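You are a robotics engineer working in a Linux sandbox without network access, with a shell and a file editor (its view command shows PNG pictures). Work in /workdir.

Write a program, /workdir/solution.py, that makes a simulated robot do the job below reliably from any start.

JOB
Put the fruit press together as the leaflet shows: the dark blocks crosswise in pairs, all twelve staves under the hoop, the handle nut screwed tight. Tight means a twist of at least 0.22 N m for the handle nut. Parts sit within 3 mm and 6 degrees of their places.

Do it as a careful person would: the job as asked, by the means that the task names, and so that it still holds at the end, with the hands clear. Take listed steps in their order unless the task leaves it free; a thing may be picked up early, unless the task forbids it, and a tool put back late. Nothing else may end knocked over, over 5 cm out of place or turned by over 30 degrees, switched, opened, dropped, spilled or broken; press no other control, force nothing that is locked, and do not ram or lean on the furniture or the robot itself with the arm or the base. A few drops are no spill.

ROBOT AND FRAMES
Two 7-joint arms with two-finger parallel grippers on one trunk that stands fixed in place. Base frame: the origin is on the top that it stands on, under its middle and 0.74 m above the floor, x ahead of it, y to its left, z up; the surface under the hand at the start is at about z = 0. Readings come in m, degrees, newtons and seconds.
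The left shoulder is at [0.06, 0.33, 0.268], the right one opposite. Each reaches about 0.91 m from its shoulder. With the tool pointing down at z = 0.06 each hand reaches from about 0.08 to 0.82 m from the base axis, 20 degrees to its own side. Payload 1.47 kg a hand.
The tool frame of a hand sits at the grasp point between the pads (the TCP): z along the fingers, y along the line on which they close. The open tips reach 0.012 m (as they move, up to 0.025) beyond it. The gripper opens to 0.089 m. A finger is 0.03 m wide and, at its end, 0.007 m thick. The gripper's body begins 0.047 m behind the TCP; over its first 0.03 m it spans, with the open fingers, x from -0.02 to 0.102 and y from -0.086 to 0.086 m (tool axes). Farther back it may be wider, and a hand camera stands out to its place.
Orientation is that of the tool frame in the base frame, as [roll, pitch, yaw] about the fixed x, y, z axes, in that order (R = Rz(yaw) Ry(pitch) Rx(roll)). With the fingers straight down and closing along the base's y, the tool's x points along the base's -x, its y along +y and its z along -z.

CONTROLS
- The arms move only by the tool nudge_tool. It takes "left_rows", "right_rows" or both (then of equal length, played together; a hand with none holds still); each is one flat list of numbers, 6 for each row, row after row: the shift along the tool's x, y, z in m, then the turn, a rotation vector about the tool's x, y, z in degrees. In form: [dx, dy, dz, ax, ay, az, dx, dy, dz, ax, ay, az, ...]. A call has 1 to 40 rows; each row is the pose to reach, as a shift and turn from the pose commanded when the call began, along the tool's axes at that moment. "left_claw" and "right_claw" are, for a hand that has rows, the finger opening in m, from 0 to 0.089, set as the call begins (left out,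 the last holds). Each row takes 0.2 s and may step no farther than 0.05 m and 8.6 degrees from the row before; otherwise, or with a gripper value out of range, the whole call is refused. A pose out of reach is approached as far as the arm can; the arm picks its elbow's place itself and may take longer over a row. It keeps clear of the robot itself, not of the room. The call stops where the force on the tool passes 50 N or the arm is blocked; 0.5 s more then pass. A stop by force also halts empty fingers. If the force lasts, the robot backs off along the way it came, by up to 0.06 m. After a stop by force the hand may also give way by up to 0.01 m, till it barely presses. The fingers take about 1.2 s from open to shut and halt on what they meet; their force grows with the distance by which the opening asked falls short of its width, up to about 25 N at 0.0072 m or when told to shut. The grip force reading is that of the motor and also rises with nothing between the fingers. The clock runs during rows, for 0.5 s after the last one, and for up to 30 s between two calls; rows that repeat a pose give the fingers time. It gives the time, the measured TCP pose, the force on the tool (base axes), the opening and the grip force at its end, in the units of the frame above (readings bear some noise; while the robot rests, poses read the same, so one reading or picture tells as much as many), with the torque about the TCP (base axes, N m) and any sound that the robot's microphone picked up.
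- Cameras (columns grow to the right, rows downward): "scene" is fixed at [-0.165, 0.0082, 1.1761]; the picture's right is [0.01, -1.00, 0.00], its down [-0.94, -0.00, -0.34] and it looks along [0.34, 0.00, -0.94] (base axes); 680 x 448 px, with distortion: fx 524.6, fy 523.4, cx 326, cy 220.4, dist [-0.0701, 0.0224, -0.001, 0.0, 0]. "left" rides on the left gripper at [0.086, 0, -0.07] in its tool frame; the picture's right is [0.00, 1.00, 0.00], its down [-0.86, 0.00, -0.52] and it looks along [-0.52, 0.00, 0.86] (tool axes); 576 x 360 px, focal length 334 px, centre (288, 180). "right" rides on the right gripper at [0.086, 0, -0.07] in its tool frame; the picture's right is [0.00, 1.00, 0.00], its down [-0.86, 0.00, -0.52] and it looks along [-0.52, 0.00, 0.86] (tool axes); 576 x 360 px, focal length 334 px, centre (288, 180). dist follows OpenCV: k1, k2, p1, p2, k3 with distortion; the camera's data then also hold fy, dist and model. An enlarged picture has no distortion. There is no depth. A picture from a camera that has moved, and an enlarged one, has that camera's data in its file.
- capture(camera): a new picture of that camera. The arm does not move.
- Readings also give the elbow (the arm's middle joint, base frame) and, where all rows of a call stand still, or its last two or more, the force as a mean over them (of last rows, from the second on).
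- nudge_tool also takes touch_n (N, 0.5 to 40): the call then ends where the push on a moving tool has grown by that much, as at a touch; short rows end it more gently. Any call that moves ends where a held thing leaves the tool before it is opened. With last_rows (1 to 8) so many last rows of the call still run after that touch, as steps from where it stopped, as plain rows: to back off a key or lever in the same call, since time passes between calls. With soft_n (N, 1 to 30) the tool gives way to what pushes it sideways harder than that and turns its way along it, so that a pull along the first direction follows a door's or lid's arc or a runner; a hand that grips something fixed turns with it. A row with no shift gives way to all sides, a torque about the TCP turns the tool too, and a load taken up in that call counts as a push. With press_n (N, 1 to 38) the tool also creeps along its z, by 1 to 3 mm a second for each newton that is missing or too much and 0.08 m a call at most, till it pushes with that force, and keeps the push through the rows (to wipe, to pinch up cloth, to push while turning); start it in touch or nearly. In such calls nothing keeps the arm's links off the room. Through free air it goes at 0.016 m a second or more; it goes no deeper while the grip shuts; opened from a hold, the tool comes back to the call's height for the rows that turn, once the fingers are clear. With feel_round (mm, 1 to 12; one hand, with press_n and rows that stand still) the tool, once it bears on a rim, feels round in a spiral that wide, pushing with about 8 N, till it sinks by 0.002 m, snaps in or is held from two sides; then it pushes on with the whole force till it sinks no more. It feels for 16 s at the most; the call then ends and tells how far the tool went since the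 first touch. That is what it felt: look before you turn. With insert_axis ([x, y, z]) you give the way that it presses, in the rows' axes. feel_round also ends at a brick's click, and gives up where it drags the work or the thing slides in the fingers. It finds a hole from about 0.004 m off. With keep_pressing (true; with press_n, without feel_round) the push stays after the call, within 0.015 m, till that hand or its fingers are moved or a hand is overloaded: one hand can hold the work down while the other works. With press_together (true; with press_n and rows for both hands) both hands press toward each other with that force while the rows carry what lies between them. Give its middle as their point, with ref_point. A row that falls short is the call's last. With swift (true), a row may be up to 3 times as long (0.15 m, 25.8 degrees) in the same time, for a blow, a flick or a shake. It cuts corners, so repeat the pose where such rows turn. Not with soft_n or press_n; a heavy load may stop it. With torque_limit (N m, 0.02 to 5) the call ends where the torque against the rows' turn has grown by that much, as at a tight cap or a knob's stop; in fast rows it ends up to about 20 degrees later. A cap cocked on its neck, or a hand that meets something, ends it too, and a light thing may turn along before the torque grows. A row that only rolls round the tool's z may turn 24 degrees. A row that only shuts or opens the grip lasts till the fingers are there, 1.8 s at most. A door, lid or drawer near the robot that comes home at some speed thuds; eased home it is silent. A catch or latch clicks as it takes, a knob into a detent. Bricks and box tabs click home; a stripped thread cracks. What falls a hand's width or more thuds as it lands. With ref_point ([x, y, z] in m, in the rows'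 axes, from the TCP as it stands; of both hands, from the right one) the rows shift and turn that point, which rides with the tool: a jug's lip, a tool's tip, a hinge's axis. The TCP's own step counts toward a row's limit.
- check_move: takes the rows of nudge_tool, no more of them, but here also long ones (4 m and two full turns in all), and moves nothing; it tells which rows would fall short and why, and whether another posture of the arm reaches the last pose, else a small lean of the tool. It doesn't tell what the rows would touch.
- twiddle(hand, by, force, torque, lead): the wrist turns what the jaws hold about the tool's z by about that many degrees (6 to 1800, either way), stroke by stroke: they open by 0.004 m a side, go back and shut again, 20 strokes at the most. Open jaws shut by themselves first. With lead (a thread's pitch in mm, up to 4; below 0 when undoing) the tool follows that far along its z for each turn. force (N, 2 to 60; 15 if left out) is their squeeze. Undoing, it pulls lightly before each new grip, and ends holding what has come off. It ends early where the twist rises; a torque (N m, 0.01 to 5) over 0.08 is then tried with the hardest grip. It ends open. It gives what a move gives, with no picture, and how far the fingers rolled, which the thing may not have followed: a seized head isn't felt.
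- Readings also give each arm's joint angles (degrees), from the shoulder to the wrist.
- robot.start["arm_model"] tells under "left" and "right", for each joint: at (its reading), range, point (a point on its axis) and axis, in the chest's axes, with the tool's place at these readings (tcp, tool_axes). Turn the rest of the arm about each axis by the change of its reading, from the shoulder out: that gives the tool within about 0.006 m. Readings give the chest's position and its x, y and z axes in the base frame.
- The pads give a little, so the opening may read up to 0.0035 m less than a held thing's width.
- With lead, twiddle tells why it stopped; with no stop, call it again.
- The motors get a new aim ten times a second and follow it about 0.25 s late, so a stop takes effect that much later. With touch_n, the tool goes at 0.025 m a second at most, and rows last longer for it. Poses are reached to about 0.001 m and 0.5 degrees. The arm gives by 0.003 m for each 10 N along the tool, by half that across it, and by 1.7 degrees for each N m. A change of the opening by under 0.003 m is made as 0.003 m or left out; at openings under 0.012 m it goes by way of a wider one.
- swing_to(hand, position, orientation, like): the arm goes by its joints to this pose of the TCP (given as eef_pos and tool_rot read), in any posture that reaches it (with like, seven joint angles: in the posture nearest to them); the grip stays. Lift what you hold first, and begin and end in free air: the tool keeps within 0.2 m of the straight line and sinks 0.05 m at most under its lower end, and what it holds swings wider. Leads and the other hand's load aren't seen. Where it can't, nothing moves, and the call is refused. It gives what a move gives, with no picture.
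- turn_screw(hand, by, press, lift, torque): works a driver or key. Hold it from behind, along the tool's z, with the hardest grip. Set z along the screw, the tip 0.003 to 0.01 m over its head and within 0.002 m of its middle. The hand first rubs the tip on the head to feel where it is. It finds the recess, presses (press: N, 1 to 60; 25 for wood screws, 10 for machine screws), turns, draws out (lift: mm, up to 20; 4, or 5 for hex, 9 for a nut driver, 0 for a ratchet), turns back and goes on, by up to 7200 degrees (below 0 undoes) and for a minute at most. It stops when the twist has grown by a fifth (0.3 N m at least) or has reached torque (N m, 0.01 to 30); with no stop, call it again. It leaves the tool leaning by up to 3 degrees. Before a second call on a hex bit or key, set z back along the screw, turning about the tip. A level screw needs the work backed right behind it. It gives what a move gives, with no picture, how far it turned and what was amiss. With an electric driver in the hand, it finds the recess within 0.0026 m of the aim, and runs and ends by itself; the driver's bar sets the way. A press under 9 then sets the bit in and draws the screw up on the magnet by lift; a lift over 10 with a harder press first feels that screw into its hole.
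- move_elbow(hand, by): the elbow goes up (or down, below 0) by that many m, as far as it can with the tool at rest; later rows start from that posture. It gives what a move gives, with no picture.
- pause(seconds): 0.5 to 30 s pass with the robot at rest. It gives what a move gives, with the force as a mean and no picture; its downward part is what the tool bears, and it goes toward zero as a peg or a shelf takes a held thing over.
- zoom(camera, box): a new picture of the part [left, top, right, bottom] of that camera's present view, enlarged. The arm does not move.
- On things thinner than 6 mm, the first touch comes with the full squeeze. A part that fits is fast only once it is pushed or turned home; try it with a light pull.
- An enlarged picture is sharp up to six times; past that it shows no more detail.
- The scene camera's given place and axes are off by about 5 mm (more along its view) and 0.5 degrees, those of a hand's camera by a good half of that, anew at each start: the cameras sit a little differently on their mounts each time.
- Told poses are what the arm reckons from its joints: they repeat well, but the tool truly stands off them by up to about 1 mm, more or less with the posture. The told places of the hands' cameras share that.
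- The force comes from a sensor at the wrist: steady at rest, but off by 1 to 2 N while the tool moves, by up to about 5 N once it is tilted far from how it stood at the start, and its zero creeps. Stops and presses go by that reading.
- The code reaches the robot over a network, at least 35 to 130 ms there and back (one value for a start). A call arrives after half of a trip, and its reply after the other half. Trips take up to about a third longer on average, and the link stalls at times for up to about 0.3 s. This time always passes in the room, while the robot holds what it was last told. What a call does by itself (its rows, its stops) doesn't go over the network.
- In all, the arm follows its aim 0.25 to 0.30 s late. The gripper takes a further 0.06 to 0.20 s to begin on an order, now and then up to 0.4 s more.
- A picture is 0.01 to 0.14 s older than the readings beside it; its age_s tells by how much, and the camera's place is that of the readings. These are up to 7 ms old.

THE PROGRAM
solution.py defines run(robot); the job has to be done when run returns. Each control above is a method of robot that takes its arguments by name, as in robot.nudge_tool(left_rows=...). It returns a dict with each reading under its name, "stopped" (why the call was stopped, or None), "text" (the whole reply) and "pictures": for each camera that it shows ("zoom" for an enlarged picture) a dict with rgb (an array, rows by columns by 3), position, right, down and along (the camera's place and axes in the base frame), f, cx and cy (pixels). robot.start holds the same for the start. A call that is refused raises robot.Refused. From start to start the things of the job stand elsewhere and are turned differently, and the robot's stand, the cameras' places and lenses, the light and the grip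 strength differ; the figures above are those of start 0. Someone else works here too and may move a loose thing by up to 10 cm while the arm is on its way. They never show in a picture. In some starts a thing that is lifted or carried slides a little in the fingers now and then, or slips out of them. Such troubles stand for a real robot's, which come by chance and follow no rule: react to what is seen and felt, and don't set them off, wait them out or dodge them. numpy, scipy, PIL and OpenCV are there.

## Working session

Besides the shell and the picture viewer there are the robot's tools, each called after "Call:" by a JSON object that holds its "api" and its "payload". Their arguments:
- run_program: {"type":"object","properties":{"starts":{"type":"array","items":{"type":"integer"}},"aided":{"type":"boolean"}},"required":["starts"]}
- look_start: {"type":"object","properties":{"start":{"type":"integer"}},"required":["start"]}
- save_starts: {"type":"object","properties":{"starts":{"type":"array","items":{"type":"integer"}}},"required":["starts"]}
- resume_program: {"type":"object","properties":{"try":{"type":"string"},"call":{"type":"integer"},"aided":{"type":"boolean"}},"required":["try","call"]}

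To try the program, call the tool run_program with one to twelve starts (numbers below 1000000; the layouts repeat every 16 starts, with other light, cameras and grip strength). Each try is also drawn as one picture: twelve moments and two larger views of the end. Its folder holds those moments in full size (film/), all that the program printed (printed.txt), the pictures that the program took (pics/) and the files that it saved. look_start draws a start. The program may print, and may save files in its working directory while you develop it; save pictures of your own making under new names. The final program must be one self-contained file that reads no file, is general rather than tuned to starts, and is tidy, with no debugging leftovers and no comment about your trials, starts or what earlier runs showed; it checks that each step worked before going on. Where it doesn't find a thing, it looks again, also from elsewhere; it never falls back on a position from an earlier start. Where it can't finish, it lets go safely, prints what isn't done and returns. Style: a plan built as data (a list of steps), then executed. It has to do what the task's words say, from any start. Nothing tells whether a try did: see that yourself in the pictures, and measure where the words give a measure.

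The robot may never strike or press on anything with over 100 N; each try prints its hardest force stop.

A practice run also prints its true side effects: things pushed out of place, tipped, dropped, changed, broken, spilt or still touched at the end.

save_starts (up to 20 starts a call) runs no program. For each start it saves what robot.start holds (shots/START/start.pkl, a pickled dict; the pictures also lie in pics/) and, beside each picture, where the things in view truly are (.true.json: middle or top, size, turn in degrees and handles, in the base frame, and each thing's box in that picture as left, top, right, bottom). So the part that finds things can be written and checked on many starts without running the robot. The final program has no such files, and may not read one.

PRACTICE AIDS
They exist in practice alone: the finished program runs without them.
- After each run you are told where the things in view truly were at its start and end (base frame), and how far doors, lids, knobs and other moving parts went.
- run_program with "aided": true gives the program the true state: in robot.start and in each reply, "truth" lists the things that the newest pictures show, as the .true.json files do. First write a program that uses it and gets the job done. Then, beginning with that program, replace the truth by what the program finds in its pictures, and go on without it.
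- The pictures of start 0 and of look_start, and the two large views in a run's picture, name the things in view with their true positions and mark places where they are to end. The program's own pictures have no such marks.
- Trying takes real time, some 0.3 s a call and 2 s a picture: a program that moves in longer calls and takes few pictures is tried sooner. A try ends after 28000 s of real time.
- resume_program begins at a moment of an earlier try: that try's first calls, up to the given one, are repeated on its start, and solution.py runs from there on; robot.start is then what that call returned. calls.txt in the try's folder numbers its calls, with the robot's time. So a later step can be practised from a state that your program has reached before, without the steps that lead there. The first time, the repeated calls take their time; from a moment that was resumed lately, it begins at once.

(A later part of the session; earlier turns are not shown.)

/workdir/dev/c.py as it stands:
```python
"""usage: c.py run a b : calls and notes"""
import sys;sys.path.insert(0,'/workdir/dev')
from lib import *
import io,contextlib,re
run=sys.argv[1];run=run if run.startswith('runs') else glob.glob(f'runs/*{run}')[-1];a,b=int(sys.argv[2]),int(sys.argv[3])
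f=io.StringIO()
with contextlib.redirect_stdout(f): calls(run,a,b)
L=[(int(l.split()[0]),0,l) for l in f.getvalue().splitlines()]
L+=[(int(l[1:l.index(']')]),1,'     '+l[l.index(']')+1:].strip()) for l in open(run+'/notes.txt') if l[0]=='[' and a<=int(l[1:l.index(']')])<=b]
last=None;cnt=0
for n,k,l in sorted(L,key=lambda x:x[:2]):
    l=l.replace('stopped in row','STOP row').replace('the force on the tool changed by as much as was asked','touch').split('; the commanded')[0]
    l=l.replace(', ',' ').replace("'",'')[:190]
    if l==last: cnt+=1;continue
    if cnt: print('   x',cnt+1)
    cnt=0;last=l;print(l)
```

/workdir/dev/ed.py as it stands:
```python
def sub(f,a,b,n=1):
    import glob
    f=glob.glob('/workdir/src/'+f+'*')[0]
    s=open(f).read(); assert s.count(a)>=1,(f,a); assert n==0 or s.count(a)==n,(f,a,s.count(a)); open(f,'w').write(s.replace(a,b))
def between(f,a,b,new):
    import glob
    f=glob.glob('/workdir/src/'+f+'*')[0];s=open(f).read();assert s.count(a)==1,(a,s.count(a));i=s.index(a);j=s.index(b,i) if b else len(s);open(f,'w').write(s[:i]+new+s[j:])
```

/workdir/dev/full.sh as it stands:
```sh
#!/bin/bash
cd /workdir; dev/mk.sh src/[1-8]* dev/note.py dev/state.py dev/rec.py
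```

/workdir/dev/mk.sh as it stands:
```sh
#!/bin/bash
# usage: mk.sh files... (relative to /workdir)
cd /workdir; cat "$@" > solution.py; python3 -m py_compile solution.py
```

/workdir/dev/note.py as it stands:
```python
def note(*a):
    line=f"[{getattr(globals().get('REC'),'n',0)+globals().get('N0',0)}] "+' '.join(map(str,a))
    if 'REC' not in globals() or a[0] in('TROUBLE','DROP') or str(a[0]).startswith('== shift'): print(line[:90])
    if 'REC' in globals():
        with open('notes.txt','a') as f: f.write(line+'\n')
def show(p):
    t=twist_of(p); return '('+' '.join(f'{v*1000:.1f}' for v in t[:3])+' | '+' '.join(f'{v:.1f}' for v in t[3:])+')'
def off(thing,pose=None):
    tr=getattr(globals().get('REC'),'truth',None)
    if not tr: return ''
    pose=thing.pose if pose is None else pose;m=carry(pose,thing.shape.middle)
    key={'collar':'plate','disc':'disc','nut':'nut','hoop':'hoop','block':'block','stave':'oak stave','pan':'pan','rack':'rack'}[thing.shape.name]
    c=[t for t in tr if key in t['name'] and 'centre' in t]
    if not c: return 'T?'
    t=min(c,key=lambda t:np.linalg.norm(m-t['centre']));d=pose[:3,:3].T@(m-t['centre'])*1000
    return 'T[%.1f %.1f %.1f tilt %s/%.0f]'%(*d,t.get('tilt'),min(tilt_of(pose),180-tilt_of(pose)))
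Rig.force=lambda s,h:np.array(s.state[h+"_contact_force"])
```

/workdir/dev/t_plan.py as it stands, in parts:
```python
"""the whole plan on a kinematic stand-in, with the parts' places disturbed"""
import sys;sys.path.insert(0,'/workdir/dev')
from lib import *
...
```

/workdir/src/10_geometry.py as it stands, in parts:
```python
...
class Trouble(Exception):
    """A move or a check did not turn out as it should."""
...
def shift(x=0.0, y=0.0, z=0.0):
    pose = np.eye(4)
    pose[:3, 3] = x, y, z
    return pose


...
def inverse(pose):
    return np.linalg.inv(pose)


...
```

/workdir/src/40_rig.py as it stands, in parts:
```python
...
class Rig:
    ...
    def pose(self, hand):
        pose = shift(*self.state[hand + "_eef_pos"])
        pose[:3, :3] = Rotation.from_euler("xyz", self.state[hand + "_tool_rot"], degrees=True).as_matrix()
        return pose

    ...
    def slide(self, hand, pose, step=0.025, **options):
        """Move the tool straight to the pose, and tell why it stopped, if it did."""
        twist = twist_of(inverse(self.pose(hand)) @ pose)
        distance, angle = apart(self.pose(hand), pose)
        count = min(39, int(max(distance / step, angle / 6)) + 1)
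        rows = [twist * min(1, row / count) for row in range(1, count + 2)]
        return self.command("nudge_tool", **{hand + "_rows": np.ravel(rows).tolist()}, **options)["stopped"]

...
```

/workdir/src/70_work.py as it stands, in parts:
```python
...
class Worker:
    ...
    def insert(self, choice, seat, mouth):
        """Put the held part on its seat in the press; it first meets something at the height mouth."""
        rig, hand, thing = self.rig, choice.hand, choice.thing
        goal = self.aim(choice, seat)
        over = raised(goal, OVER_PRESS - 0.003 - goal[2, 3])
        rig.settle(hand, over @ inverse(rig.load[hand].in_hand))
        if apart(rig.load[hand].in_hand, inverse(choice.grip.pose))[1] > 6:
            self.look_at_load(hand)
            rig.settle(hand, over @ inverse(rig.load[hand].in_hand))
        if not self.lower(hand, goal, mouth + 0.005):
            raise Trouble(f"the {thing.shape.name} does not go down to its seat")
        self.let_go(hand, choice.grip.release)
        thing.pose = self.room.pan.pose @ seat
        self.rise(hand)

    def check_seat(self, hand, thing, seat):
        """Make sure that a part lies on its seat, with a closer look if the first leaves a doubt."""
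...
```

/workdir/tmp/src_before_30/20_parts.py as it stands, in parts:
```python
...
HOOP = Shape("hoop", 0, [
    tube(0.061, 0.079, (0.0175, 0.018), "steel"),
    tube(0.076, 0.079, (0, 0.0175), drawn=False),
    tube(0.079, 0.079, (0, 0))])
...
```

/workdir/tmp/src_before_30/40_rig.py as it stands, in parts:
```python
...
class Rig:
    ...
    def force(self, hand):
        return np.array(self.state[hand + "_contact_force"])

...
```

```bash
cd /workdir; for r in 032_start139 032_start132 032_start129; do a=$(grep "STEP 20" runs/$r/notes.txt | sed 's/\[\([0-9]*\)\].*/\1/'); python3 dev/c.py $r $((a-15)) $a | cut -c1-170; echo; done
```

```text
489 nudge l {left_claw: 0.0} [0.3104 -0.2942 0.0293] [-179.4 -0.7 -89.0] F [0.0 1.2 0.0] w 0.0208 876.1 
490 nudge l  [0.3101 -0.2942 0.0537] [180.0 -0.1 -89.1] F [0.1 0.3 -3.0] w 0.0208 877.8 
491 nudge l  [0.3098 -0.2934 0.1586] [180.0 -0.1 -89.0] F [0.0 0.4 -3.0] w 0.0208 879.6 
     linked [[ 61.  27.  -6.  78.  -9.  53. -25.]
492 swing l  [0.4682 -0.2319 0.2975] [-160.6 -14.6 -87.5] F [-0.1 0.4 -3.0] w 0.0208 881.2 
493 swing l  [0.4192 -0.0346 0.199] [-179.9 0.0 -59.9] F [0.1 0.4 -3.1] w 0.0208 883.5 
494 capture l
     in hand (-0.8 -1.8 -1.6 | -0.8 -1.0 -0.0) [0.99 0.98 0.5 ] T?
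     pan (1.2 -1.5 -0.2 | -0.1 -0.1 -0.2) [0.84 0.97 0.2 ]
495 nudge l  [0.4205 -0.0345 0.1968] [179.6 0.5 -59.8] F [-0.3 0.6 -2.8] w 0.0208 886.6 
496 nudge l {touch_n: 4} [0.4204 -0.0349 0.1666] [179.1 0.8 -59.9] F [0.0 0.6 -3.1] w 0.0208 888.9 
497 nudge l  [0.4205 -0.0349 0.1669] [179.1 0.7 -59.8] F [0.1 0.7 -3.2] w 0.0208 890.0 
498 nudge l  [0.4205 -0.0348 0.167] [179.4 0.7 -59.8] F [0.1 0.8 -2.9] w 0.0208 891.1 
499 nudge l {touch_n: 5} [0.4222 -0.0344 0.1456] [179.7 0.1 -59.7] F [0.0 0.7 -1.9] w 0.0208 893.3 STOP row 8 (left hand): touch
     lower (1.7 -1.1 0.7 | -0.5 -0.3 0.1) [ 0.   0.7 -1.9] (0 0)
500 nudge l {left_claw: 0.03} [0.4222 -0.0345 0.1456] [179.7 0.1 -59.7] F [0.1 0.5 -0.3] w 0.0304 894.6 
501 nudge l  [0.4216 -0.0342 0.1919] [179.7 0.0 -59.7] F [0.2 0.5 -0.3] w 0.0304 895.9 
502 capture l
     pan (-0.1 -0.3 -0.1 | -0.1 -0.1 0.0) [0.81 0.93 0.19]
     placed (2.3 -0.7 0.7 | -0.3 -0.3 0.0) [0.93 1.   0.78] T?
503 swing l  [0.3824 -0.0937 0.2811] [-179.9 -5.9 -45.1] F [0.3 0.4 0.0] w 0.0304 898.2 
504 zoom l
     pan (0.5 0.4 -0.6 | -0.1 -0.0 -0.0) [0.77 0.83 0.31]
     placed (1.9 -0.6 1.0 | -0.4 -0.0 0.0) [0.93 1.   0.88] T?
     STEP 20 set the handle nut on the spindle 898
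     == shift nut right 1.06 2 3 (-22.8 0.0 22.5 | 160.4 -0.0 81.7) (425.3 -472.6 3.3 | -5.5 13.3 44.8)

524 swing l  [0.3704 0.1475 0.2596] [-179.9 0.0 60.0] F [-0.4 -0.4 -3.1] w 0.0199 848.1 
525 swing l  [0.3699 0.1463 0.1991] [-179.9 0.0 59.8] F [-0.6 -0.3 -3.0] w 0.0199 849.1 
526 capture l
     in hand (-0.6 -0.0 0.0 | 0.3 0.1 -0.0) [0.95 1.   0.45] T?
     pan (-0.4 0.5 0.1 | 0.1 -0.1 0.0) [0.83 1.   0.17]
527 nudge l  [0.3708 0.1462 0.1966] [-179.5 1.4 60.4] F [-0.5 -0.2 -3.0] w 0.0199 851.7 
528 nudge l  [0.3707 0.1463 0.1956] [-179.5 1.4 60.4] F [-0.4 -0.3 -2.9] w 0.0199 852.6 
529 nudge l  [0.3697 0.146 0.196] [-179.4 1.7 59.9] F [-0.5 -0.3 -2.8] w 0.0199 853.6 
530 nudge l {touch_n: 4} [0.3703 0.1459 0.1664] [-179.7 1.7 60.3] F [-0.6 -0.2 -2.9] w 0.0199 855.6 
531 nudge l  [0.3705 0.1472 0.1653] [-179.2 1.3 60.3] F [-0.4 -0.2 -2.8] w 0.0199 856.5 
532 nudge l  [0.37 0.1459 0.1659] [-179.4 1.8 60.0] F [-0.6 -0.3 -3.1] w 0.0199 857.5 
533 nudge l  [0.3705 0.1462 0.1663] [-179.4 1.4 60.5] F [-0.5 -0.3 -3.0] w 0.0199 858.5 
534 nudge l {touch_n: 5} [0.3718 0.146 0.1446] [-179.6 1.4 60.0] F [-0.6 -0.2 -2.6] w 0.0199 860.6 STOP row 8 (left hand): touch
     lower (1.5 0.8 0.3 | 0.1 -0.1 -0.2) [-0.6 -0.2 -2.6] (0 0)
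535 nudge l {left_claw: 0.03} [0.3718 0.146 0.1446] [-179.7 1.4 60.0] F [-0.6 0.0 -0.2] w 0.0296 861.8 
536 nudge l  [0.3714 0.1459 0.1924] [-179.7 1.4 60.0] F [-0.5 -0.5 -0.3] w 0.0296 863.0 
537 capture l
     pan (-0.2 0.1 0.2 | 0.1 -0.1 0.0) [0.87 1.   0.17]
     placed (2.1 0.5 1.0 | 0.3 -0.1 -0.0) [0.88 1.   0.69] T?
538 swing l  [0.3329 0.2039 0.2813] [179.9 -6.2 44.8] F [-0.5 -0.4 0.1] w 0.0296 864.9 
539 zoom l
     pan (0.6 -0.8 -0.4 | 0.1 -0.1 0.0) [0.71 0.87 0.3 ]
     placed (1.0 -0.2 0.3 | -0.1 0.2 0.0) [0.8  1.   0.87] T?
     STEP 20 set the handle nut on the spindle 865
     == shift nut left 1.19 0 3 (-21.6 0.0 23.4 | 0.0 135.0 0.0) (330.0 -280.6 3.3 | 11.0 11.0 -89.5)

527 swing l  [0.3806 -0.2764 0.2202] [-168.8 -6.2 -99.3] F [0.7 -0.2 -2.2] w 0.0207 878.9 
528 swing l  [0.4258 -0.2865 0.2903] [-155.7 4.5 -137.1] F [0.6 -0.4 -1.7] w 0.0207 880.5 
529 swing l  [0.3946 -0.1298 0.1993] [-179.8 -0.1 -149.3] F [0.2 -0.1 -2.2] w 0.0207 881.8 
530 capture l
     in hand (-0.4 -1.1 -1.3 | -0.5 -0.5 -0.0) [0.94 0.9  0.47] T?
     pan (-0.1 -0.3 -0.2 | -0.1 -0.0 0.0) [0.78 1.   0.2 ]
531 nudge l  [0.395 -0.1301 0.1969] [179.2 1.0 -150.1] F [0.5 -0.4 -2.4] w 0.0207 884.1 
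532 nudge l  [0.395 -0.1302 0.1968] [179.6 1.0 -149.6] F [0.6 -0.4 -2.3] w 0.0207 885.1 
533 nudge l {touch_n: 4} [0.3949 -0.1302 0.1663] [179.9 1.0 -150.1] F [0.7 -0.3 -2.1] w 0.0207 887.4 
534 nudge l  [0.396 -0.1299 0.1668] [179.5 0.7 -149.6] F [0.6 -0.1 -2.2] w 0.0207 888.4 
535 nudge l  [0.3948 -0.1307 0.1667] [179.5 0.7 -149.6] F [0.5 -0.2 -2.2] w 0.0207 889.4 
536 nudge l  [0.3953 -0.1294 0.167] [179.5 1.3 -150.1] F [0.4 -0.2 -2.2] w 0.0207 890.4 
537 nudge l {touch_n: 5} [0.3955 -0.1309 0.1447] [179.7 0.6 -150.1] F [0.8 -0.3 -1.8] w 0.0207 892.7 STOP row 8 (left hand): touch
     lower (1.0 0.0 -0.0 | -0.3 -0.1 -0.3) [ 0.8 -0.3 -1.8] (0 0)
538 nudge l {left_claw: 0.03} [0.3956 -0.1311 0.1448] [179.7 0.7 -150.1] F [0.4 -0.5 0.5] w 0.0303 893.9 
539 nudge l  [0.3951 -0.131 0.1922] [179.7 0.6 -150.1] F [0.5 -0.3 0.4] w 0.0303 895.1 
540 capture l
     pan (-0.3 0.1 0.1 | -0.1 0.1 0.2) [0.76 1.   0.18]
     placed (1.9 0.1 1.3 | -0.6 -0.4 0.0) [0.82 0.95 0.78] T?
541 swing l  [0.3365 -0.093 0.281] [-179.9 -6.0 -135.0] F [0.4 -0.1 0.4] w 0.0303 897.2 
542 zoom l
     pan (0.7 -0.1 -0.3 | -0.1 -0.0 -0.0) [0.67 0.9  0.31]
     placed (1.0 0.8 0.4 | -0.2 0.0 -0.0) [0.89 1.   0.88] T?
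     STEP 20 set the handle nut on the spindle 897
     == shift nut right 0.98 0 10 (-12.6 0.0 8.0 | 0.0 90.0 0.0) (447.4 -507.8 15.0 | -35.2 84.9 35.2)
```

```bash
cd /workdir; cat > tmp/e.py <<'E'
import sys;sys.path.insert(0,'/workdir/dev')
from ed import *
sub('70','''            raise Trouble(f"the {thing.shape.name} does not go down to its seat")
''','''            raise Trouble(f"the {thing.shape.name} does not go down to its seat")
        if thing.shape is HOOP:
            # It is held at one side, so the wrist gives way a little as the staves take its weight.
            rig.slide(hand, shift(*goal[:2, 3] - thing.pose[:2, 3]) @ rig.pose(hand), step=0.001)
            note("lower", show(inverse(goal) @ thing.pose), rig.force(hand), "trim")
''')
E
python3 tmp/e.py; dev/full.sh; rm -rf runs/00[1-9]_*/pics runs/01[0-9]_*/pics
```

```text
(no output)
```

Call:
{"api": "run_program", "payload": {"starts": [146,147,151,152,153,156,157,158,159,154,150,148], "aided": true}}

```text
start 146: the program ran to its end; ended at 1524 s after 743 calls; force stops 0; side effects: none; picture: runs/033_start146/film.png
truly, at the start (base frame, m): press pan middle [0.368, 0.08, 0.068], turned -90.0 degrees; oak stave middle [0.44, 0.367, 0.056], turned 9.0 degrees; oak stave middle [0.448, 0.317, 0.056], turned 9.0 degrees; oak stave middle [0.456, 0.268, 0.056], turned 9.0 degrees; oak stave middle [0.496, 0.375, 0.056], turned 9.0 degrees; oak stave middle [0.504, 0.326, 0.056], turned 9.0 degrees; oak stave middle [0.511, 0.277, 0.056], turned 9.0 degrees; oak stave middle [0.457, -0.071, 0.056], turned 2.0 degrees; oak stave middle [0.459, -0.121, 0.056], turned 2.0 degrees; oak stave middle [0.46, -0.171, 0.056], turned 2.0 degrees; oak stave middle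 [0.513, -0.07, 0.056], turned 2.0 degrees; oak stave middle [0.515, -0.12, 0.056], turned 2.0 degrees; oak stave middle [0.516, -0.17, 0.056], turned 2.0 degrees; dark press block middle [0.166, 0.464, 0.013], turned -145.0 degrees; dark press block middle [0.496, 0.498, 0.013], turned 16.0 degrees; dark press block middle [0.384, 0.452, 0.013], turned 91.0 degrees
truly, at the end (base frame, m): press pan middle [0.368, 0.08, 0.068], turned -90.0 degrees; oak stave middle [0.418, 0.047, 0.08], turned -30.0 degrees; oak stave middle [0.394, 0.022, 0.08], turned -60.0 degrees; oak stave middle [0.293, 0.08, 0.08], turned -1.0 degrees; oak stave middle [0.427, 0.079, 0.08], turned 0.0 degrees; oak stave middle [0.36, 0.013, 0.08], turned -90.0 degrees; oak stave middle [0.361, 0.147, 0.08], turned 90.0 degrees; oak stave middle [0.302, 0.114, 0.08], turned -30.0 degrees; oak stave middle [0.327, 0.022, 0.08], turned -120.0 degrees; oak stave middle [0.302, 0.046, 0.08], turned 30.0 degrees; oak stave middle [0.327, 0.138, 0.08], turned -60.0 degrees; oak stave middle [0.418, 0.114, 0.08], turned 30.0 degrees; oak stave middle [0.394, 0.138, 0.08], turned 60.0 degrees; dark press block middle [0.361, 0.051, 0.085], turned 1.0 degrees; dark press block middle [0.33, 0.08, 0.059], turned -90.0 degrees; dark press block middle [0.39, 0.081, 0.059], turned 90.0 degrees
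[136] TROUBLE the block is not where it was
[525] == shift nut right 6.8 1 3 (-20.3 0.0 23.4 | 0.0 144.0 0.0) (159.0 -68.2 3.3 | 11.0 
The handle nut is down and bore a twist of 0.42 N m.
The press is put together.
calls 743 real 3182 cpu 223

start 147: the program ran to its end; ended at 1807 s after 805 calls; force stops 0; side effects: none; picture: runs/033_start147/film.png
truly, at the start (base frame, m): press pan middle [0.25, 0.079, 0.068], turned -84.0 degrees; oak stave middle [0.449, 0.303, 0.056], turned -11.0 degrees; oak stave middle [0.439, 0.254, 0.056], turned -11.0 degrees; oak stave middle [0.43, 0.205, 0.056], turned -11.0 degrees; oak stave middle [0.504, 0.292, 0.056], turned -11.0 degrees; oak stave middle [0.494, 0.243, 0.056], turned -11.0 degrees; oak stave middle [0.485, 0.194, 0.056], turned -11.0 degrees; oak stave middle [0.434, -0.142, 0.056], turned -4.0 degrees; oak stave middle [0.43, -0.192, 0.056], turned -4.0 degrees; oak stave middle [0.426, -0.242, 0.056], turned -4.0 degrees; oak stave middle [0.489, -0.146, 0.056], turned -4.0 degrees; oak stave middle [0.486, -0.196, 0.056], turned -4.0 degrees; oak stave middle [0.482, -0.246, 0.056], turned -4.0 degrees; dark press block middle [0.465, 0.038, 0.013], turned 6.0 degrees; dark press block middle [0.332, 0.292, 0.013], turned 83.0 degrees; dark press block middle [0.228, 0.256, 0.013], turned 8.0 degrees
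truly, at the end (base frame, m): press pan middle [0.25, 0.079, 0.068], turned -84.0 degrees; oak stave middle [0.203, 0.132, 0.08], turned -54.0 degrees; oak stave middle [0.281, 0.024, 0.08], turned -54.0 degrees; oak stave middle [0.235, 0.144, 0.08], turned -84.0 degrees; oak stave middle [0.181, 0.105, 0.08], turned -24.0 degrees; oak stave middle [0.302, 0.051, 0.08], turned -24.0 degrees; oak stave middle [0.269, 0.139, 0.08], turned 65.0 degrees; oak stave middle [0.295, 0.117, 0.08], turned 36.0 degrees; oak stave middle [0.249, 0.011, 0.08], turned 96.0 degrees; oak stave middle [0.187, 0.039, 0.08], turned 36.0 degrees; oak stave middle [0.214, 0.017, 0.08], turned 66.0 degrees; oak stave middle [0.308, 0.085, 0.08], turned -174.0 degrees; oak stave middle [0.175, 0.071, 0.08], turned 6.0 degrees; dark press block middle [0.27, 0.081, 0.059], turned 95.0 degrees; dark press block middle [0.245, 0.05, 0.085], turned -174.0 degrees; dark press block middle [0.238, 0.106, 0.085], turned -174.0 degrees
[136] TROUBLE the block is not where it was
[234] TROUBLE the stave slipped out of the fingers
[279] TROUBLE the stave slipped out of the fingers
[317] == shift stave right 1.06 2 6 (25.3 0.0 87.6 | -0.0 -120.0 -0.0) (463.0 8.9 0.0 | 0.
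[352] TROUBLE the stave slipped out of the fingers
[641] == shift nut right 1.41 2 3 (-22.8 0.0 22.5 | 160.4 -0.0 81.7) (501.0 -402.6 3.3 | 1
The handle nut is down and bore a twist of 0.42 N m.
The press is put together.
calls 805 real 3908 cpu 657

start 151: the program ran to its end; ended at 1575 s after 718 calls; force stops 0; side effects: none; picture: runs/033_start151/film.png
truly, at the start (base frame, m): press pan middle [0.29, 0.138, 0.068], turned 179.0 degrees; oak stave middle [0.442, 0.302, 0.056], turned 0.0 degrees; oak stave middle [0.442, 0.252, 0.056], turned 0.0 degrees; oak stave middle [0.442, 0.202, 0.056], turned 0.0 degrees; oak stave middle [0.498, 0.302, 0.056], turned 0.0 degrees; oak stave middle [0.498, 0.252, 0.056], turned 0.0 degrees; oak stave middle [0.498, 0.202, 0.056], turned 0.0 degrees; oak stave middle [0.467, -0.031, 0.056], turned -9.0 degrees; oak stave middle [0.459, -0.081, 0.056], turned -9.0 degrees; oak stave middle [0.452, -0.13, 0.056], turned -9.0 degrees; oak stave middle [0.522, -0.04, 0.056], turned -9.0 degrees; oak stave middle [0.515, -0.089, 0.056], turned -9.0 degrees; oak stave middle [0.507, -0.139, 0.056], turned -9.0 degrees; dark press block middle [0.17, 0.339, 0.013], turned -76.0 degrees; dark press block middle [0.373, 0.386, 0.013], turned 27.0 degrees; dark press block middle [0.196, 0.477, 0.013], turned 113.0 degrees
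truly, at the end (base frame, m): press pan middle [0.29, 0.138, 0.068], turned 179.0 degrees; oak stave middle [0.325, 0.204, 0.08], turned -121.0 degrees; oak stave middle [0.289, 0.079, 0.08], turned -91.0 degrees; oak stave middle [0.357, 0.145, 0.08], turned 0.0 degrees; oak stave middle [0.347, 0.112, 0.08], turned -31.0 degrees; oak stave middle [0.323, 0.088, 0.08], turned -61.0 degrees; oak stave middle [0.349, 0.179, 0.08], turned 29.0 degrees; oak stave middle [0.256, 0.089, 0.08], turned 59.0 degrees; oak stave middle [0.231, 0.114, 0.08], turned 29.0 degrees; oak stave middle [0.223, 0.146, 0.08], turned -1.0 degrees; oak stave middle [0.29, 0.213, 0.08], turned 89.0 degrees; oak stave middle [0.258, 0.205, 0.08], turned -61.0 degrees; dark press block middle [0.261, 0.145, 0.085], turned -90.0 degrees; dark press block middle [0.29, 0.117, 0.059], turned -1.0 degrees; dark press block middle [0.317, 0.146, 0.085], turned 90.0 degrees; dark press block middle [0.29, 0.176, 0.059], turned -1.0 degrees
[195] TROUBLE the collar slipped out of the fingers
[538] == shift nut right 2.08 2 3 (-22.8 0.0 22.5 | 160.4 -0.0 81.7) (425.0 -276.4 3.3 | 1
The handle nut is down and bore a twist of 0.41 N m.
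The press is put together.
calls 718 real 3121 cpu 210

start 152: the program ran to its end; ended at 1573 s after 723 calls; force stops 0; side effects: none; picture: runs/033_start152/film.png
truly, at the start (base frame, m): press pan middle [0.368, 0.08, 0.068], turned -90.0 degrees; oak stave middle [0.466, 0.325, 0.056], turned -2.0 degrees; oak stave middle [0.465, 0.275, 0.056], turned -2.0 degrees; oak stave middle [0.464, 0.225, 0.056], turned -2.0 degrees; oak stave middle [0.522, 0.323, 0.056], turned -2.0 degrees; oak stave middle [0.521, 0.273, 0.056], turned -2.0 degrees; oak stave middle [0.52, 0.223, 0.056], turned -2.0 degrees; oak stave middle [0.438, -0.083, 0.056], turned 6.0 degrees; oak stave middle [0.443, -0.133, 0.056], turned 6.0 degrees; oak stave middle [0.448, -0.183, 0.056], turned 6.0 degrees; oak stave middle [0.493, -0.078, 0.056], turned 6.0 degrees; oak stave middle [0.498, -0.128, 0.056], turned 6.0 degrees; oak stave middle [0.503, -0.177, 0.056], turned 6.0 degrees; dark press block middle [0.457, 0.441, 0.013], turned 177.0 degrees; dark press block middle [0.104, 0.229, 0.013], turned 48.0 degrees; dark press block middle [0.601, 0.403, 0.013], turned 78.0 degrees
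truly, at the end (base frame, m): press pan middle [0.369, 0.08, 0.068], turned -90.0 degrees; oak stave middle [0.418, 0.047, 0.08], turned -29.0 degrees; oak stave middle [0.36, 0.147, 0.08], turned 91.0 degrees; oak stave middle [0.293, 0.08, 0.08], turned 1.0 degrees; oak stave middle [0.394, 0.022, 0.08], turned -59.0 degrees; oak stave middle [0.427, 0.08, 0.08], turned 0.0 degrees; oak stave middle [0.302, 0.113, 0.08], turned -30.0 degrees; oak stave middle [0.327, 0.022, 0.08], turned -120.0 degrees; oak stave middle [0.393, 0.138, 0.08], turned 60.0 degrees; oak stave middle [0.327, 0.138, 0.08], turned -59.0 degrees; oak stave middle [0.302, 0.047, 0.08], turned 30.0 degrees; oak stave middle [0.419, 0.113, 0.08], turned 30.0 degrees; dark press block middle [0.331, 0.079, 0.059], turned 90.0 degrees; dark press block middle [0.36, 0.108, 0.085], turned -179.0 degrees; dark press block middle [0.389, 0.081, 0.059], turned -90.0 degrees; dark press block middle [0.362, 0.052, 0.085], turned 0.0 degrees
[147] == shift block left 3.66 16 17 (-13.3 0.0 32.0 | 0.0 145.0 0.0) (140.0 89.0 0.0 | 0.
[153] TROUBLE the left hand met something: stopped in row 9 (left hand): the force on the 
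[504] == shift nut right 2.94 8 10 (-17.1 2.3 22.0 | 52.4 90.7 90.7) (178.0 -129.6 15.0 | 
[531] == shift nut right 0.8 2 3 (-22.8 0.0 22.5 | 160.4 -0.0 81.7) (177.7 -107.3 3.3 | -1
[564] TROUBLE the nut is not where it was
The handle nut is down and bore a twist of 0.44 N m.
The press is put together.
calls 723 real 3184 cpu 205

start 153: the program ran to its end; ended at 1558 s after 718 calls; force stops 0; side effects: none; picture: runs/033_start153/film.png
truly, at the start (base frame, m): press pan middle [0.368, 0.13, 0.068], turned -90.0 degrees; oak stave middle [0.457, 0.375, 0.056], turned 0.0 degrees; oak stave middle [0.457, 0.325, 0.056], turned 0.0 degrees; oak stave middle [0.457, 0.275, 0.056], turned 0.0 degrees; oak stave middle [0.513, 0.375, 0.056], turned 0.0 degrees; oak stave middle [0.513, 0.325, 0.056], turned 0.0 degrees; oak stave middle [0.513, 0.275, 0.056], turned 0.0 degrees; oak stave middle [0.475, -0.021, 0.056], turned -10.0 degrees; oak stave middle [0.466, -0.07, 0.056], turned -10.0 degrees; oak stave middle [0.457, -0.119, 0.056], turned -10.0 degrees; oak stave middle [0.53, -0.031, 0.056], turned -10.0 degrees; oak stave middle [0.521, -0.08, 0.056], turned -10.0 degrees; oak stave middle [0.512, -0.129, 0.056], turned -10.0 degrees; dark press block middle [0.587, 0.416, 0.013], turned -124.0 degrees; dark press block middle [0.385, 0.452, 0.013], turned 103.0 degrees; dark press block middle [0.445, 0.541, 0.013], turned 12.0 degrees
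truly, at the end (base frame, m): press pan middle [0.368, 0.13, 0.068], turned -90.0 degrees; oak stave middle [0.418, 0.097, 0.08], turned -30.0 degrees; oak stave middle [0.36, 0.063, 0.08], turned -90.0 degrees; oak stave middle [0.293, 0.13, 0.08], turned 0.0 degrees; oak stave middle [0.427, 0.13, 0.08], turned 0.0 degrees; oak stave middle [0.393, 0.072, 0.08], turned -60.0 degrees; oak stave middle [0.361, 0.197, 0.08], turned 90.0 degrees; oak stave middle [0.418, 0.164, 0.08], turned 30.0 degrees; oak stave middle [0.302, 0.163, 0.08], turned -30.0 degrees; oak stave middle [0.326, 0.072, 0.08], turned -120.0 degrees; oak stave middle [0.327, 0.188, 0.08], turned -60.0 degrees; oak stave middle [0.302, 0.096, 0.08], turned 30.0 degrees; oak stave middle [0.394, 0.187, 0.08], turned 60.0 degrees; dark press block middle [0.361, 0.158, 0.085], turned 0.0 degrees; dark press block middle [0.389, 0.13, 0.059], turned 90.0 degrees; dark press block middle [0.331, 0.13, 0.059], turned -90.0 degrees
[156] TROUBLE the block slipped out of the fingers
[501] TROUBLE the left hand met something: stopped in row 10 (left hand): the force on the
[532] == shift nut right 0.93 0 10 (-12.6 0.0 8.0 | 0.0 90.0 0.0) (383.6 -306.4 15.0 | -10
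[555] == shift nut right 1.04 0 3 (-21.6 0.0 23.4 | 0.0 135.0 0.0) (367.6 -290.9 3.3 | -21
The handle nut is down and bore a twist of 0.48 N m.
The press is put together.
calls 718 real 3193 cpu 227

start 156: the program did not end by itself; ended at 100 s after 46 calls; force stops 0; side effects: none; picture: runs/033_start156/film.png
truly, at the start (base frame, m): press pan middle [0.318, 0.08, 0.068], turned -90.0 degrees; oak stave middle [0.374, 0.338, 0.056], turned -5.0 degrees; oak stave middle [0.37, 0.289, 0.056], turned -5.0 degrees; oak stave middle [0.366, 0.239, 0.056], turned -5.0 degrees; oak stave middle [0.43, 0.334, 0.056], turned -5.0 degrees; oak stave middle [0.426, 0.284, 0.056], turned -5.0 degrees; oak stave middle [0.421, 0.234, 0.056], turned -5.0 degrees; oak stave middle [0.411, -0.087, 0.056], turned -4.0 degrees; oak stave middle [0.408, -0.137, 0.056], turned -4.0 degrees; oak stave middle [0.404, -0.187, 0.056], turned -4.0 degrees; oak stave middle [0.467, -0.091, 0.056], turned -4.0 degrees; oak stave middle [0.464, -0.141, 0.056], turned -4.0 degrees; oak stave middle [0.46, -0.191, 0.056], turned -4.0 degrees; dark press block middle [0.119, 0.212, 0.013], turned -128.0 degrees; dark press block middle [0.491, 0.429, 0.013], turned -124.0 degrees; dark press block middle [0.392, 0.446, 0.013], turned 79.0 degrees
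truly, at the end (base frame, m): press pan middle [0.318, 0.08, 0.068], turned -90.0 degrees; oak stave middle [0.374, 0.338, 0.056], turned -5.0 degrees; oak stave middle [0.37, 0.289, 0.056], turned -5.0 degrees; oak stave middle [0.366, 0.239, 0.056], turned -5.0 degrees; oak stave middle [0.43, 0.334, 0.056], turned -5.0 degrees; oak stave middle [0.426, 0.284, 0.056], turned -5.0 degrees; oak stave middle [0.421, 0.234, 0.056], turned -5.0 degrees; oak stave middle [0.411, -0.087, 0.056], turned -4.0 degrees; oak stave middle [0.408, -0.137, 0.056], turned -4.0 degrees; oak stave middle [0.404, -0.187, 0.056], turned -4.0 degrees; oak stave middle [0.467, -0.091, 0.056], turned -4.0 degrees; oak stave middle [0.464, -0.141, 0.056], turned -4.0 degrees; oak stave middle [0.46, -0.191, 0.056], turned -4.0 degrees; dark press block middle [0.119, 0.212, 0.013], turned -128.0 degrees; dark press block middle [0.491, 0.429, 0.013], turned -124.0 degrees; dark press block middle [0.392, 0.446, 0.013], turned 79.0 degrees

start 157: the program ran to its end; ended at 1556 s after 709 calls; force stops 0; side effects: none; picture: runs/033_start157/film.png
truly, at the start (base frame, m): press pan middle [0.318, 0.03, 0.068], turned -90.0 degrees; oak stave middle [0.391, 0.313, 0.056], turned -12.0 degrees; oak stave middle [0.381, 0.264, 0.056], turned -12.0 degrees; oak stave middle [0.371, 0.215, 0.056], turned -12.0 degrees; oak stave middle [0.446, 0.301, 0.056], turned -12.0 degrees; oak stave middle [0.436, 0.252, 0.056], turned -12.0 degrees; oak stave middle [0.426, 0.203, 0.056], turned -12.0 degrees; oak stave middle [0.418, -0.121, 0.056], turned -5.0 degrees; oak stave middle [0.413, -0.171, 0.056], turned -5.0 degrees; oak stave middle [0.409,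 -0.221, 0.056], turned -5.0 degrees; oak stave middle [0.473, -0.126, 0.056], turned -5.0 degrees; oak stave middle [0.469, -0.176, 0.056], turned -5.0 degrees; oak stave middle [0.465, -0.226, 0.056], turned -5.0 degrees; dark press block middle [0.506, 0.388, 0.013], turned 160.0 degrees; dark press block middle [0.052, 0.138, 0.013], turned -29.0 degrees; dark press block middle [0.291, 0.374, 0.013], turned 2.0 degrees
truly, at the end (base frame, m): press pan middle [0.318, 0.03, 0.068], turned -90.0 degrees; oak stave middle [0.276, -0.028, 0.08], turned -120.0 degrees; oak stave middle [0.252, -0.004, 0.08], turned 30.0 degrees; oak stave middle [0.252, 0.064, 0.08], turned -30.0 degrees; oak stave middle [0.343, 0.088, 0.08], turned 60.0 degrees; oak stave middle [0.368, 0.063, 0.08], turned 30.0 degrees; oak stave middle [0.343, -0.028, 0.08], turned -60.0 degrees; oak stave middle [0.31, -0.037, 0.08], turned 90.0 degrees; oak stave middle [0.31, 0.097, 0.08], turned 90.0 degrees; oak stave middle [0.368, -0.004, 0.08], turned -30.0 degrees; oak stave middle [0.243, 0.03, 0.08], turned 0.0 degrees; oak stave middle [0.377, 0.03, 0.08], turned 1.0 degrees; oak stave middle [0.276, 0.088, 0.08], turned 120.0 degrees; dark press block middle [0.339, 0.03, 0.059], turned 90.0 degrees; dark press block middle [0.31, 0.059, 0.085], turned -180.0 degrees; dark press block middle [0.31, 0.001, 0.085], turned -180.0 degrees
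[113] TROUBLE the block is not where it was
[526] == shift nut right 2.22 2 3 (-22.8 0.0 22.5 | 160.4 -0.0 81.7) (444.0 -373.2 3.3 | 1
The handle nut is down and bore a twist of 0.50 N m.
The press is put together.
calls 707 real 3177 cpu 215

start 158: the program ran to its end; ended at 1416 s after 765 calls; force stops 0; side effects: none; picture: runs/033_start158/film.png
truly, at the start (base frame, m): press pan middle [0.368, 0.03, 0.068], turned -90.0 degrees; oak stave middle [0.457, 0.275, 0.056], turned 0.0 degrees; oak stave middle [0.457, 0.225, 0.056], turned 0.0 degrees; oak stave middle [0.457, 0.175, 0.056], turned 0.0 degrees; oak stave middle [0.513, 0.275, 0.056], turned 0.0 degrees; oak stave middle [0.513, 0.225, 0.056], turned 0.0 degrees; oak stave middle [0.513, 0.175, 0.056], turned 0.0 degrees; oak stave middle [0.439, -0.15, 0.056], turned -1.0 degrees; oak stave middle [0.438, -0.2, 0.056], turned -1.0 degrees; oak stave middle [0.438, -0.25, 0.056], turned -1.0 degrees; oak stave middle [0.495, -0.151, 0.056], turned -1.0 degrees; oak stave middle [0.494, -0.201, 0.056], turned -1.0 degrees; oak stave middle [0.494, -0.251, 0.056], turned -1.0 degrees; dark press block middle [0.319, 0.372, 0.013], turned -137.0 degrees; dark press block middle [0.557, 0.39, 0.013], turned -56.0 degrees; dark press block middle [0.448, 0.383, 0.013], turned -21.0 degrees
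truly, at the end (base frame, m): press pan middle [0.368, 0.03, 0.068], turned -90.0 degrees; oak stave middle [0.393, 0.088, 0.08], turned 60.0 degrees; oak stave middle [0.327, -0.029, 0.08], turned -120.0 degrees; oak stave middle [0.418, -0.004, 0.08], turned -30.0 degrees; oak stave middle [0.302, -0.003, 0.08], turned 30.0 degrees; oak stave middle [0.418, 0.064, 0.08], turned 30.0 degrees; oak stave middle [0.394, -0.028, 0.08], turned -60.0 degrees; oak stave middle [0.36, -0.037, 0.08], turned 90.0 degrees; oak stave middle [0.327, 0.087, 0.08], turned 120.0 degrees; oak stave middle [0.302, 0.063, 0.08], turned 150.0 degrees; oak stave middle [0.293, 0.03, 0.08], turned 0.0 degrees; oak stave middle [0.427, 0.03, 0.08], turned 0.0 degrees; oak stave middle [0.36, 0.097, 0.08], turned 90.0 degrees; dark press block middle [0.33, 0.029, 0.059], turned 90.0 degrees; dark press block middle [0.36, 0.058, 0.085], turned 180.0 degrees; dark press block middle [0.389, 0.029, 0.059], turned -90.0 degrees
[520] == shift nut right 0.9 0 3 (-21.6 0.0 23.4 | 0.0 135.0 0.0) (520.3 -392.5 3.3 | -5.5
[555] TROUBLE the nut slipped out of the fingers
[566] == shift nut right 0.65 0 14 (-20.2 0.0 8.2 | 0.0 45.0 0.0) (409.0 -432.0 15.0 | -12
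[590] == shift nut right 5.68 2 3 (-22.8 0.0 22.5 | 160.4 -0.0 81.7) (386.7 -432.3 3.3 | 1
The handle nut is down and bore a twist of 0.42 N m.
The press is put together.
calls 765 real 2949 cpu 234

start 159: the program ran to its end; ended at 1395 s after 665 calls; force stops 0; side effects: none; picture: runs/033_start159/film.png
truly, at the start (base frame, m): press pan middle [0.368, 0.03, 0.068], turned -90.0 degrees; oak stave middle [0.475, 0.318, 0.056], turned 0.0 degrees; oak stave middle [0.475, 0.268, 0.056], turned 0.0 degrees; oak stave middle [0.474, 0.218, 0.056], turned 0.0 degrees; oak stave middle [0.531, 0.318, 0.056], turned 0.0 degrees; oak stave middle [0.531, 0.268, 0.056], turned 0.0 degrees; oak stave middle [0.53, 0.218, 0.056], turned 0.0 degrees; oak stave middle [0.464, -0.122, 0.056], turned -7.0 degrees; oak stave middle [0.458, -0.172, 0.056], turned -7.0 degrees; oak stave middle [0.452, -0.221, 0.056], turned -7.0 degrees; oak stave middle [0.519, -0.128, 0.056], turned -7.0 degrees; oak stave middle [0.514, -0.178, 0.056], turned -7.0 degrees; oak stave middle [0.508, -0.228, 0.056], turned -7.0 degrees; dark press block middle [0.221, 0.286, 0.013], turned 39.0 degrees; dark press block middle [0.214, 0.424, 0.013], turned 106.0 degrees; dark press block middle [0.187, 0.13, 0.013], turned 113.0 degrees
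truly, at the end (base frame, m): press pan middle [0.368, 0.03, 0.068], turned -90.0 degrees; oak stave middle [0.327, 0.088, 0.08], turned -59.0 degrees; oak stave middle [0.359, -0.037, 0.08], turned -90.0 degrees; oak stave middle [0.293, 0.03, 0.08], turned 0.0 degrees; oak stave middle [0.302, 0.064, 0.08], turned -30.0 degrees; oak stave middle [0.36, 0.097, 0.08], turned -90.0 degrees; oak stave middle [0.427, 0.03, 0.08], turned 0.0 degrees; oak stave middle [0.418, -0.003, 0.08], turned -30.0 degrees; oak stave middle [0.394, -0.028, 0.08], turned -60.0 degrees; oak stave middle [0.302, -0.004, 0.08], turned 30.0 degrees; oak stave middle [0.418, 0.064, 0.08], turned 30.0 degrees; oak stave middle [0.394, 0.087, 0.08], turned 61.0 degrees; oak stave middle [0.326, -0.028, 0.08], turned 60.0 degrees; dark press block middle [0.36, 0.002, 0.085], turned 1.0 degrees; dark press block middle [0.36, 0.059, 0.085], turned -180.0 degrees; dark press block middle [0.389, 0.03, 0.059], turned 90.0 degrees
[491] == shift nut right 0.7 0 3 (-21.6 0.0 23.4 | 0.0 135.0 0.0) (443.7 -371.8 3.3 | 16.5
The handle nut is down and bore a twist of 0.41 N m.
The press is put together.
calls 665 real 3013 cpu 205

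start 154: the program did not end by itself; ended at 88 s after 45 calls; force stops 0; side effects: none; picture: runs/033_start154/film.png
truly, at the start (base frame, m): press pan middle [0.368, -0.27, 0.068], turned -90.0 degrees; oak stave middle [0.469, -0.026, 0.056], turned 1.0 degrees; oak stave middle [0.47, -0.076, 0.056], turned 1.0 degrees; oak stave middle [0.471, -0.126, 0.056], turned 1.0 degrees; oak stave middle [0.525, -0.024, 0.056], turned 1.0 degrees; oak stave middle [0.526, -0.074, 0.056], turned 1.0 degrees; oak stave middle [0.527, -0.124, 0.056], turned 1.0 degrees; oak stave middle [0.353, -0.424, 0.056], turned 7.0 degrees; oak stave middle [0.358, -0.474, 0.056], turned 7.0 degrees; oak stave middle [0.364, -0.524, 0.056], turned 7.0 degrees; oak stave middle [0.408, -0.418, 0.056], turned 7.0 degrees; oak stave middle [0.414, -0.468, 0.056], turned 7.0 degrees; oak stave middle [0.42, -0.517, 0.056], turned 7.0 degrees; dark press block middle [0.404, 0.159, 0.013], turned -103.0 degrees; dark press block middle [0.394, -0.015, 0.013], turned 56.0 degrees; dark press block middle [0.14, 0.062, 0.013], turned 34.0 degrees
truly, at the end (base frame, m): press pan middle [0.368, -0.27, 0.068], turned -90.0 degrees; oak stave middle [0.469, -0.026, 0.056], turned 1.0 degrees; oak stave middle [0.47, -0.076, 0.056], turned 1.0 degrees; oak stave middle [0.471, -0.126, 0.056], turned 1.0 degrees; oak stave middle [0.525, -0.024, 0.056], turned 1.0 degrees; oak stave middle [0.526, -0.074, 0.056], turned 1.0 degrees; oak stave middle [0.527, -0.124, 0.056], turned 1.0 degrees; oak stave middle [0.353, -0.424, 0.056], turned 7.0 degrees; oak stave middle [0.358, -0.474, 0.056], turned 7.0 degrees; oak stave middle [0.364, -0.524, 0.056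], turned 7.0 degrees; oak stave middle [0.408, -0.418, 0.056], turned 7.0 degrees; oak stave middle [0.414, -0.468, 0.056], turned 7.0 degrees; oak stave middle [0.42, -0.517, 0.056], turned 7.0 degrees; dark press block middle [0.404, 0.159, 0.013], turned -103.0 degrees; dark press block middle [0.394, -0.015, 0.013], turned 56.0 degrees; dark press block middle [0.14, 0.062, 0.013], turned 34.0 degrees

start 150: the program ran to its end; ended at 1509 s after 699 calls; force stops 0; side effects: none; picture: runs/033_start150/film.png
truly, at the start (base frame, m): press pan middle [0.213, -0.062, 0.068], turned -70.0 degrees; oak stave middle [0.435, 0.021, 0.056], turned 20.0 degrees; oak stave middle [0.453, -0.026, 0.056], turned 20.0 degrees; oak stave middle [0.47, -0.073, 0.056], turned 20.0 degrees; oak stave middle [0.488, 0.04, 0.056], turned 20.0 degrees; oak stave middle [0.505, -0.007, 0.056], turned 20.0 degrees; oak stave middle [0.522, -0.053, 0.056], turned 20.0 degrees; oak stave middle [0.383, -0.344, 0.056], turned 22.0 degrees; oak stave middle [0.401, -0.391, 0.056], turned 22.0 degrees; oak stave middle [0.42, -0.437, 0.056], turned 22.0 degrees; oak stave middle [0.435, -0.323, 0.056], turned 22.0 degrees; oak stave middle [0.453, -0.37, 0.056], turned 22.0 degrees; oak stave middle [0.472, -0.416, 0.056], turned 22.0 degrees; dark press block middle [0.336, 0.159, 0.013], turned -11.0 degrees; dark press block middle [0.441, 0.147, 0.013], turned -177.0 degrees; dark press block middle [0.165, 0.128, 0.013], turned -110.0 degrees
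truly, at the end (base frame, m): press pan middle [0.213, -0.062, 0.068], turned -70.0 degrees; oak stave middle [0.268, -0.042, 0.08], turned 20.0 degrees; oak stave middle [0.217, 0.001, 0.08], turned 80.0 degrees; oak stave middle [0.183, -0.002, 0.08], turned 110.0 degrees; oak stave middle [0.143, -0.087, 0.08], turned 20.0 degrees; oak stave middle [0.271, -0.076, 0.08], turned -10.0 degrees; oak stave middle [0.249, -0.014, 0.08], turned 50.0 degrees; oak stave middle [0.229, -0.127, 0.08], turned 111.0 degrees; oak stave middle [0.194, -0.131, 0.08], turned 81.0 degrees; oak stave middle [0.163, -0.116, 0.08], turned 50.0 degrees; oak stave middle [0.14, -0.053, 0.08], turned 171.0 degrees; oak stave middle [0.257, -0.108, 0.08], turned 140.0 degrees; oak stave middle [0.154, -0.021, 0.08], turned 140.0 degrees; dark press block middle [0.233, -0.056, 0.059], turned 110.0 degrees; dark press block middle [0.179, -0.074, 0.059], turned 110.0 degrees; dark press block middle [0.196, -0.037, 0.085], turned -160.0 degrees
[524] == shift nut right 1.86 2 3 (-22.8 0.0 22.5 | 160.4 -0.0 81.7) (520.0 -565.8 3.3 | 1
The handle nut is down and bore a twist of 0.43 N m.
The press is put together.
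calls 699 real 3189 cpu 218

start 148: the program ran to its end; ended at 1500 s after 713 calls; force stops 0; side effects: none; picture: runs/033_start148/film.png
truly, at the start (base frame, m): press pan middle [0.318, 0.18, 0.068], turned -90.0 degrees; oak stave middle [0.385, 0.43, 0.056], turned -2.0 degrees; oak stave middle [0.383, 0.38, 0.056], turned -2.0 degrees; oak stave middle [0.381, 0.33, 0.056], turned -2.0 degrees; oak stave middle [0.441, 0.428, 0.056], turned -2.0 degrees; oak stave middle [0.439, 0.378, 0.056], turned -2.0 degrees; oak stave middle [0.437, 0.328, 0.056], turned -2.0 degrees; oak stave middle [0.413, 0.002, 0.056], turned 4.0 degrees; oak stave middle [0.416, -0.048, 0.056], turned 4.0 degrees; oak stave middle [0.42, -0.098, 0.056], turned 4.0 degrees; oak stave middle [0.469, 0.006, 0.056], turned 4.0 degrees; oak stave middle [0.472, -0.044, 0.056], turned 4.0 degrees; oak stave middle [0.476, -0.094, 0.056], turned 4.0 degrees; dark press block middle [0.133, 0.201, 0.013], turned -38.0 degrees; dark press block middle [0.257, 0.539, 0.013], turned -58.0 degrees; dark press block middle [0.55, 0.531, 0.013], turned -68.0 degrees
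truly, at the end (base frame, m): press pan middle [0.318, 0.18, 0.068], turned -90.0 degrees; oak stave middle [0.243, 0.18, 0.08], turned 0.0 degrees; oak stave middle [0.31, 0.113, 0.08], turned -90.0 degrees; oak stave middle [0.277, 0.238, 0.08], turned -60.0 degrees; oak stave middle [0.368, 0.214, 0.08], turned 30.0 degrees; oak stave middle [0.377, 0.18, 0.08], turned 0.0 degrees; oak stave middle [0.368, 0.147, 0.08], turned -30.0 degrees; oak stave middle [0.344, 0.238, 0.08], turned 60.0 degrees; oak stave middle [0.252, 0.147, 0.08], turned 30.0 degrees; oak stave middle [0.276, 0.122, 0.08], turned 60.0 degrees; oak stave middle [0.31, 0.247, 0.08], turned 90.0 degrees; dark press block middle [0.31, 0.152, 0.085], turned 0.0 degrees; dark press block middle [0.281, 0.179, 0.059], turned 90.0 degrees; dark press block middle [0.31, 0.21, 0.085], turned 180.0 degrees; dark press block middle [0.339, 0.18, 0.059], turned -90.0 degrees; oak pressing disc middle [0.31, 0.179, 0.045], turned -156.0 degrees
[175] == shift block left 3.3 7 17 (0.0 -18.6 33.6 | -110.4 110.4 29.6) (159.0 561.2 0.0 |
[543] == shift nut left 1.13 0 3 (-21.6 0.0 23.4 | 0.0 135.0 0.0) (330.0 -280.5 3.3 | 11.0
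The handle nut is down and bore a twist of 0.41 N m.
The press is put together.
calls 713 real 3006 cpu 201
```

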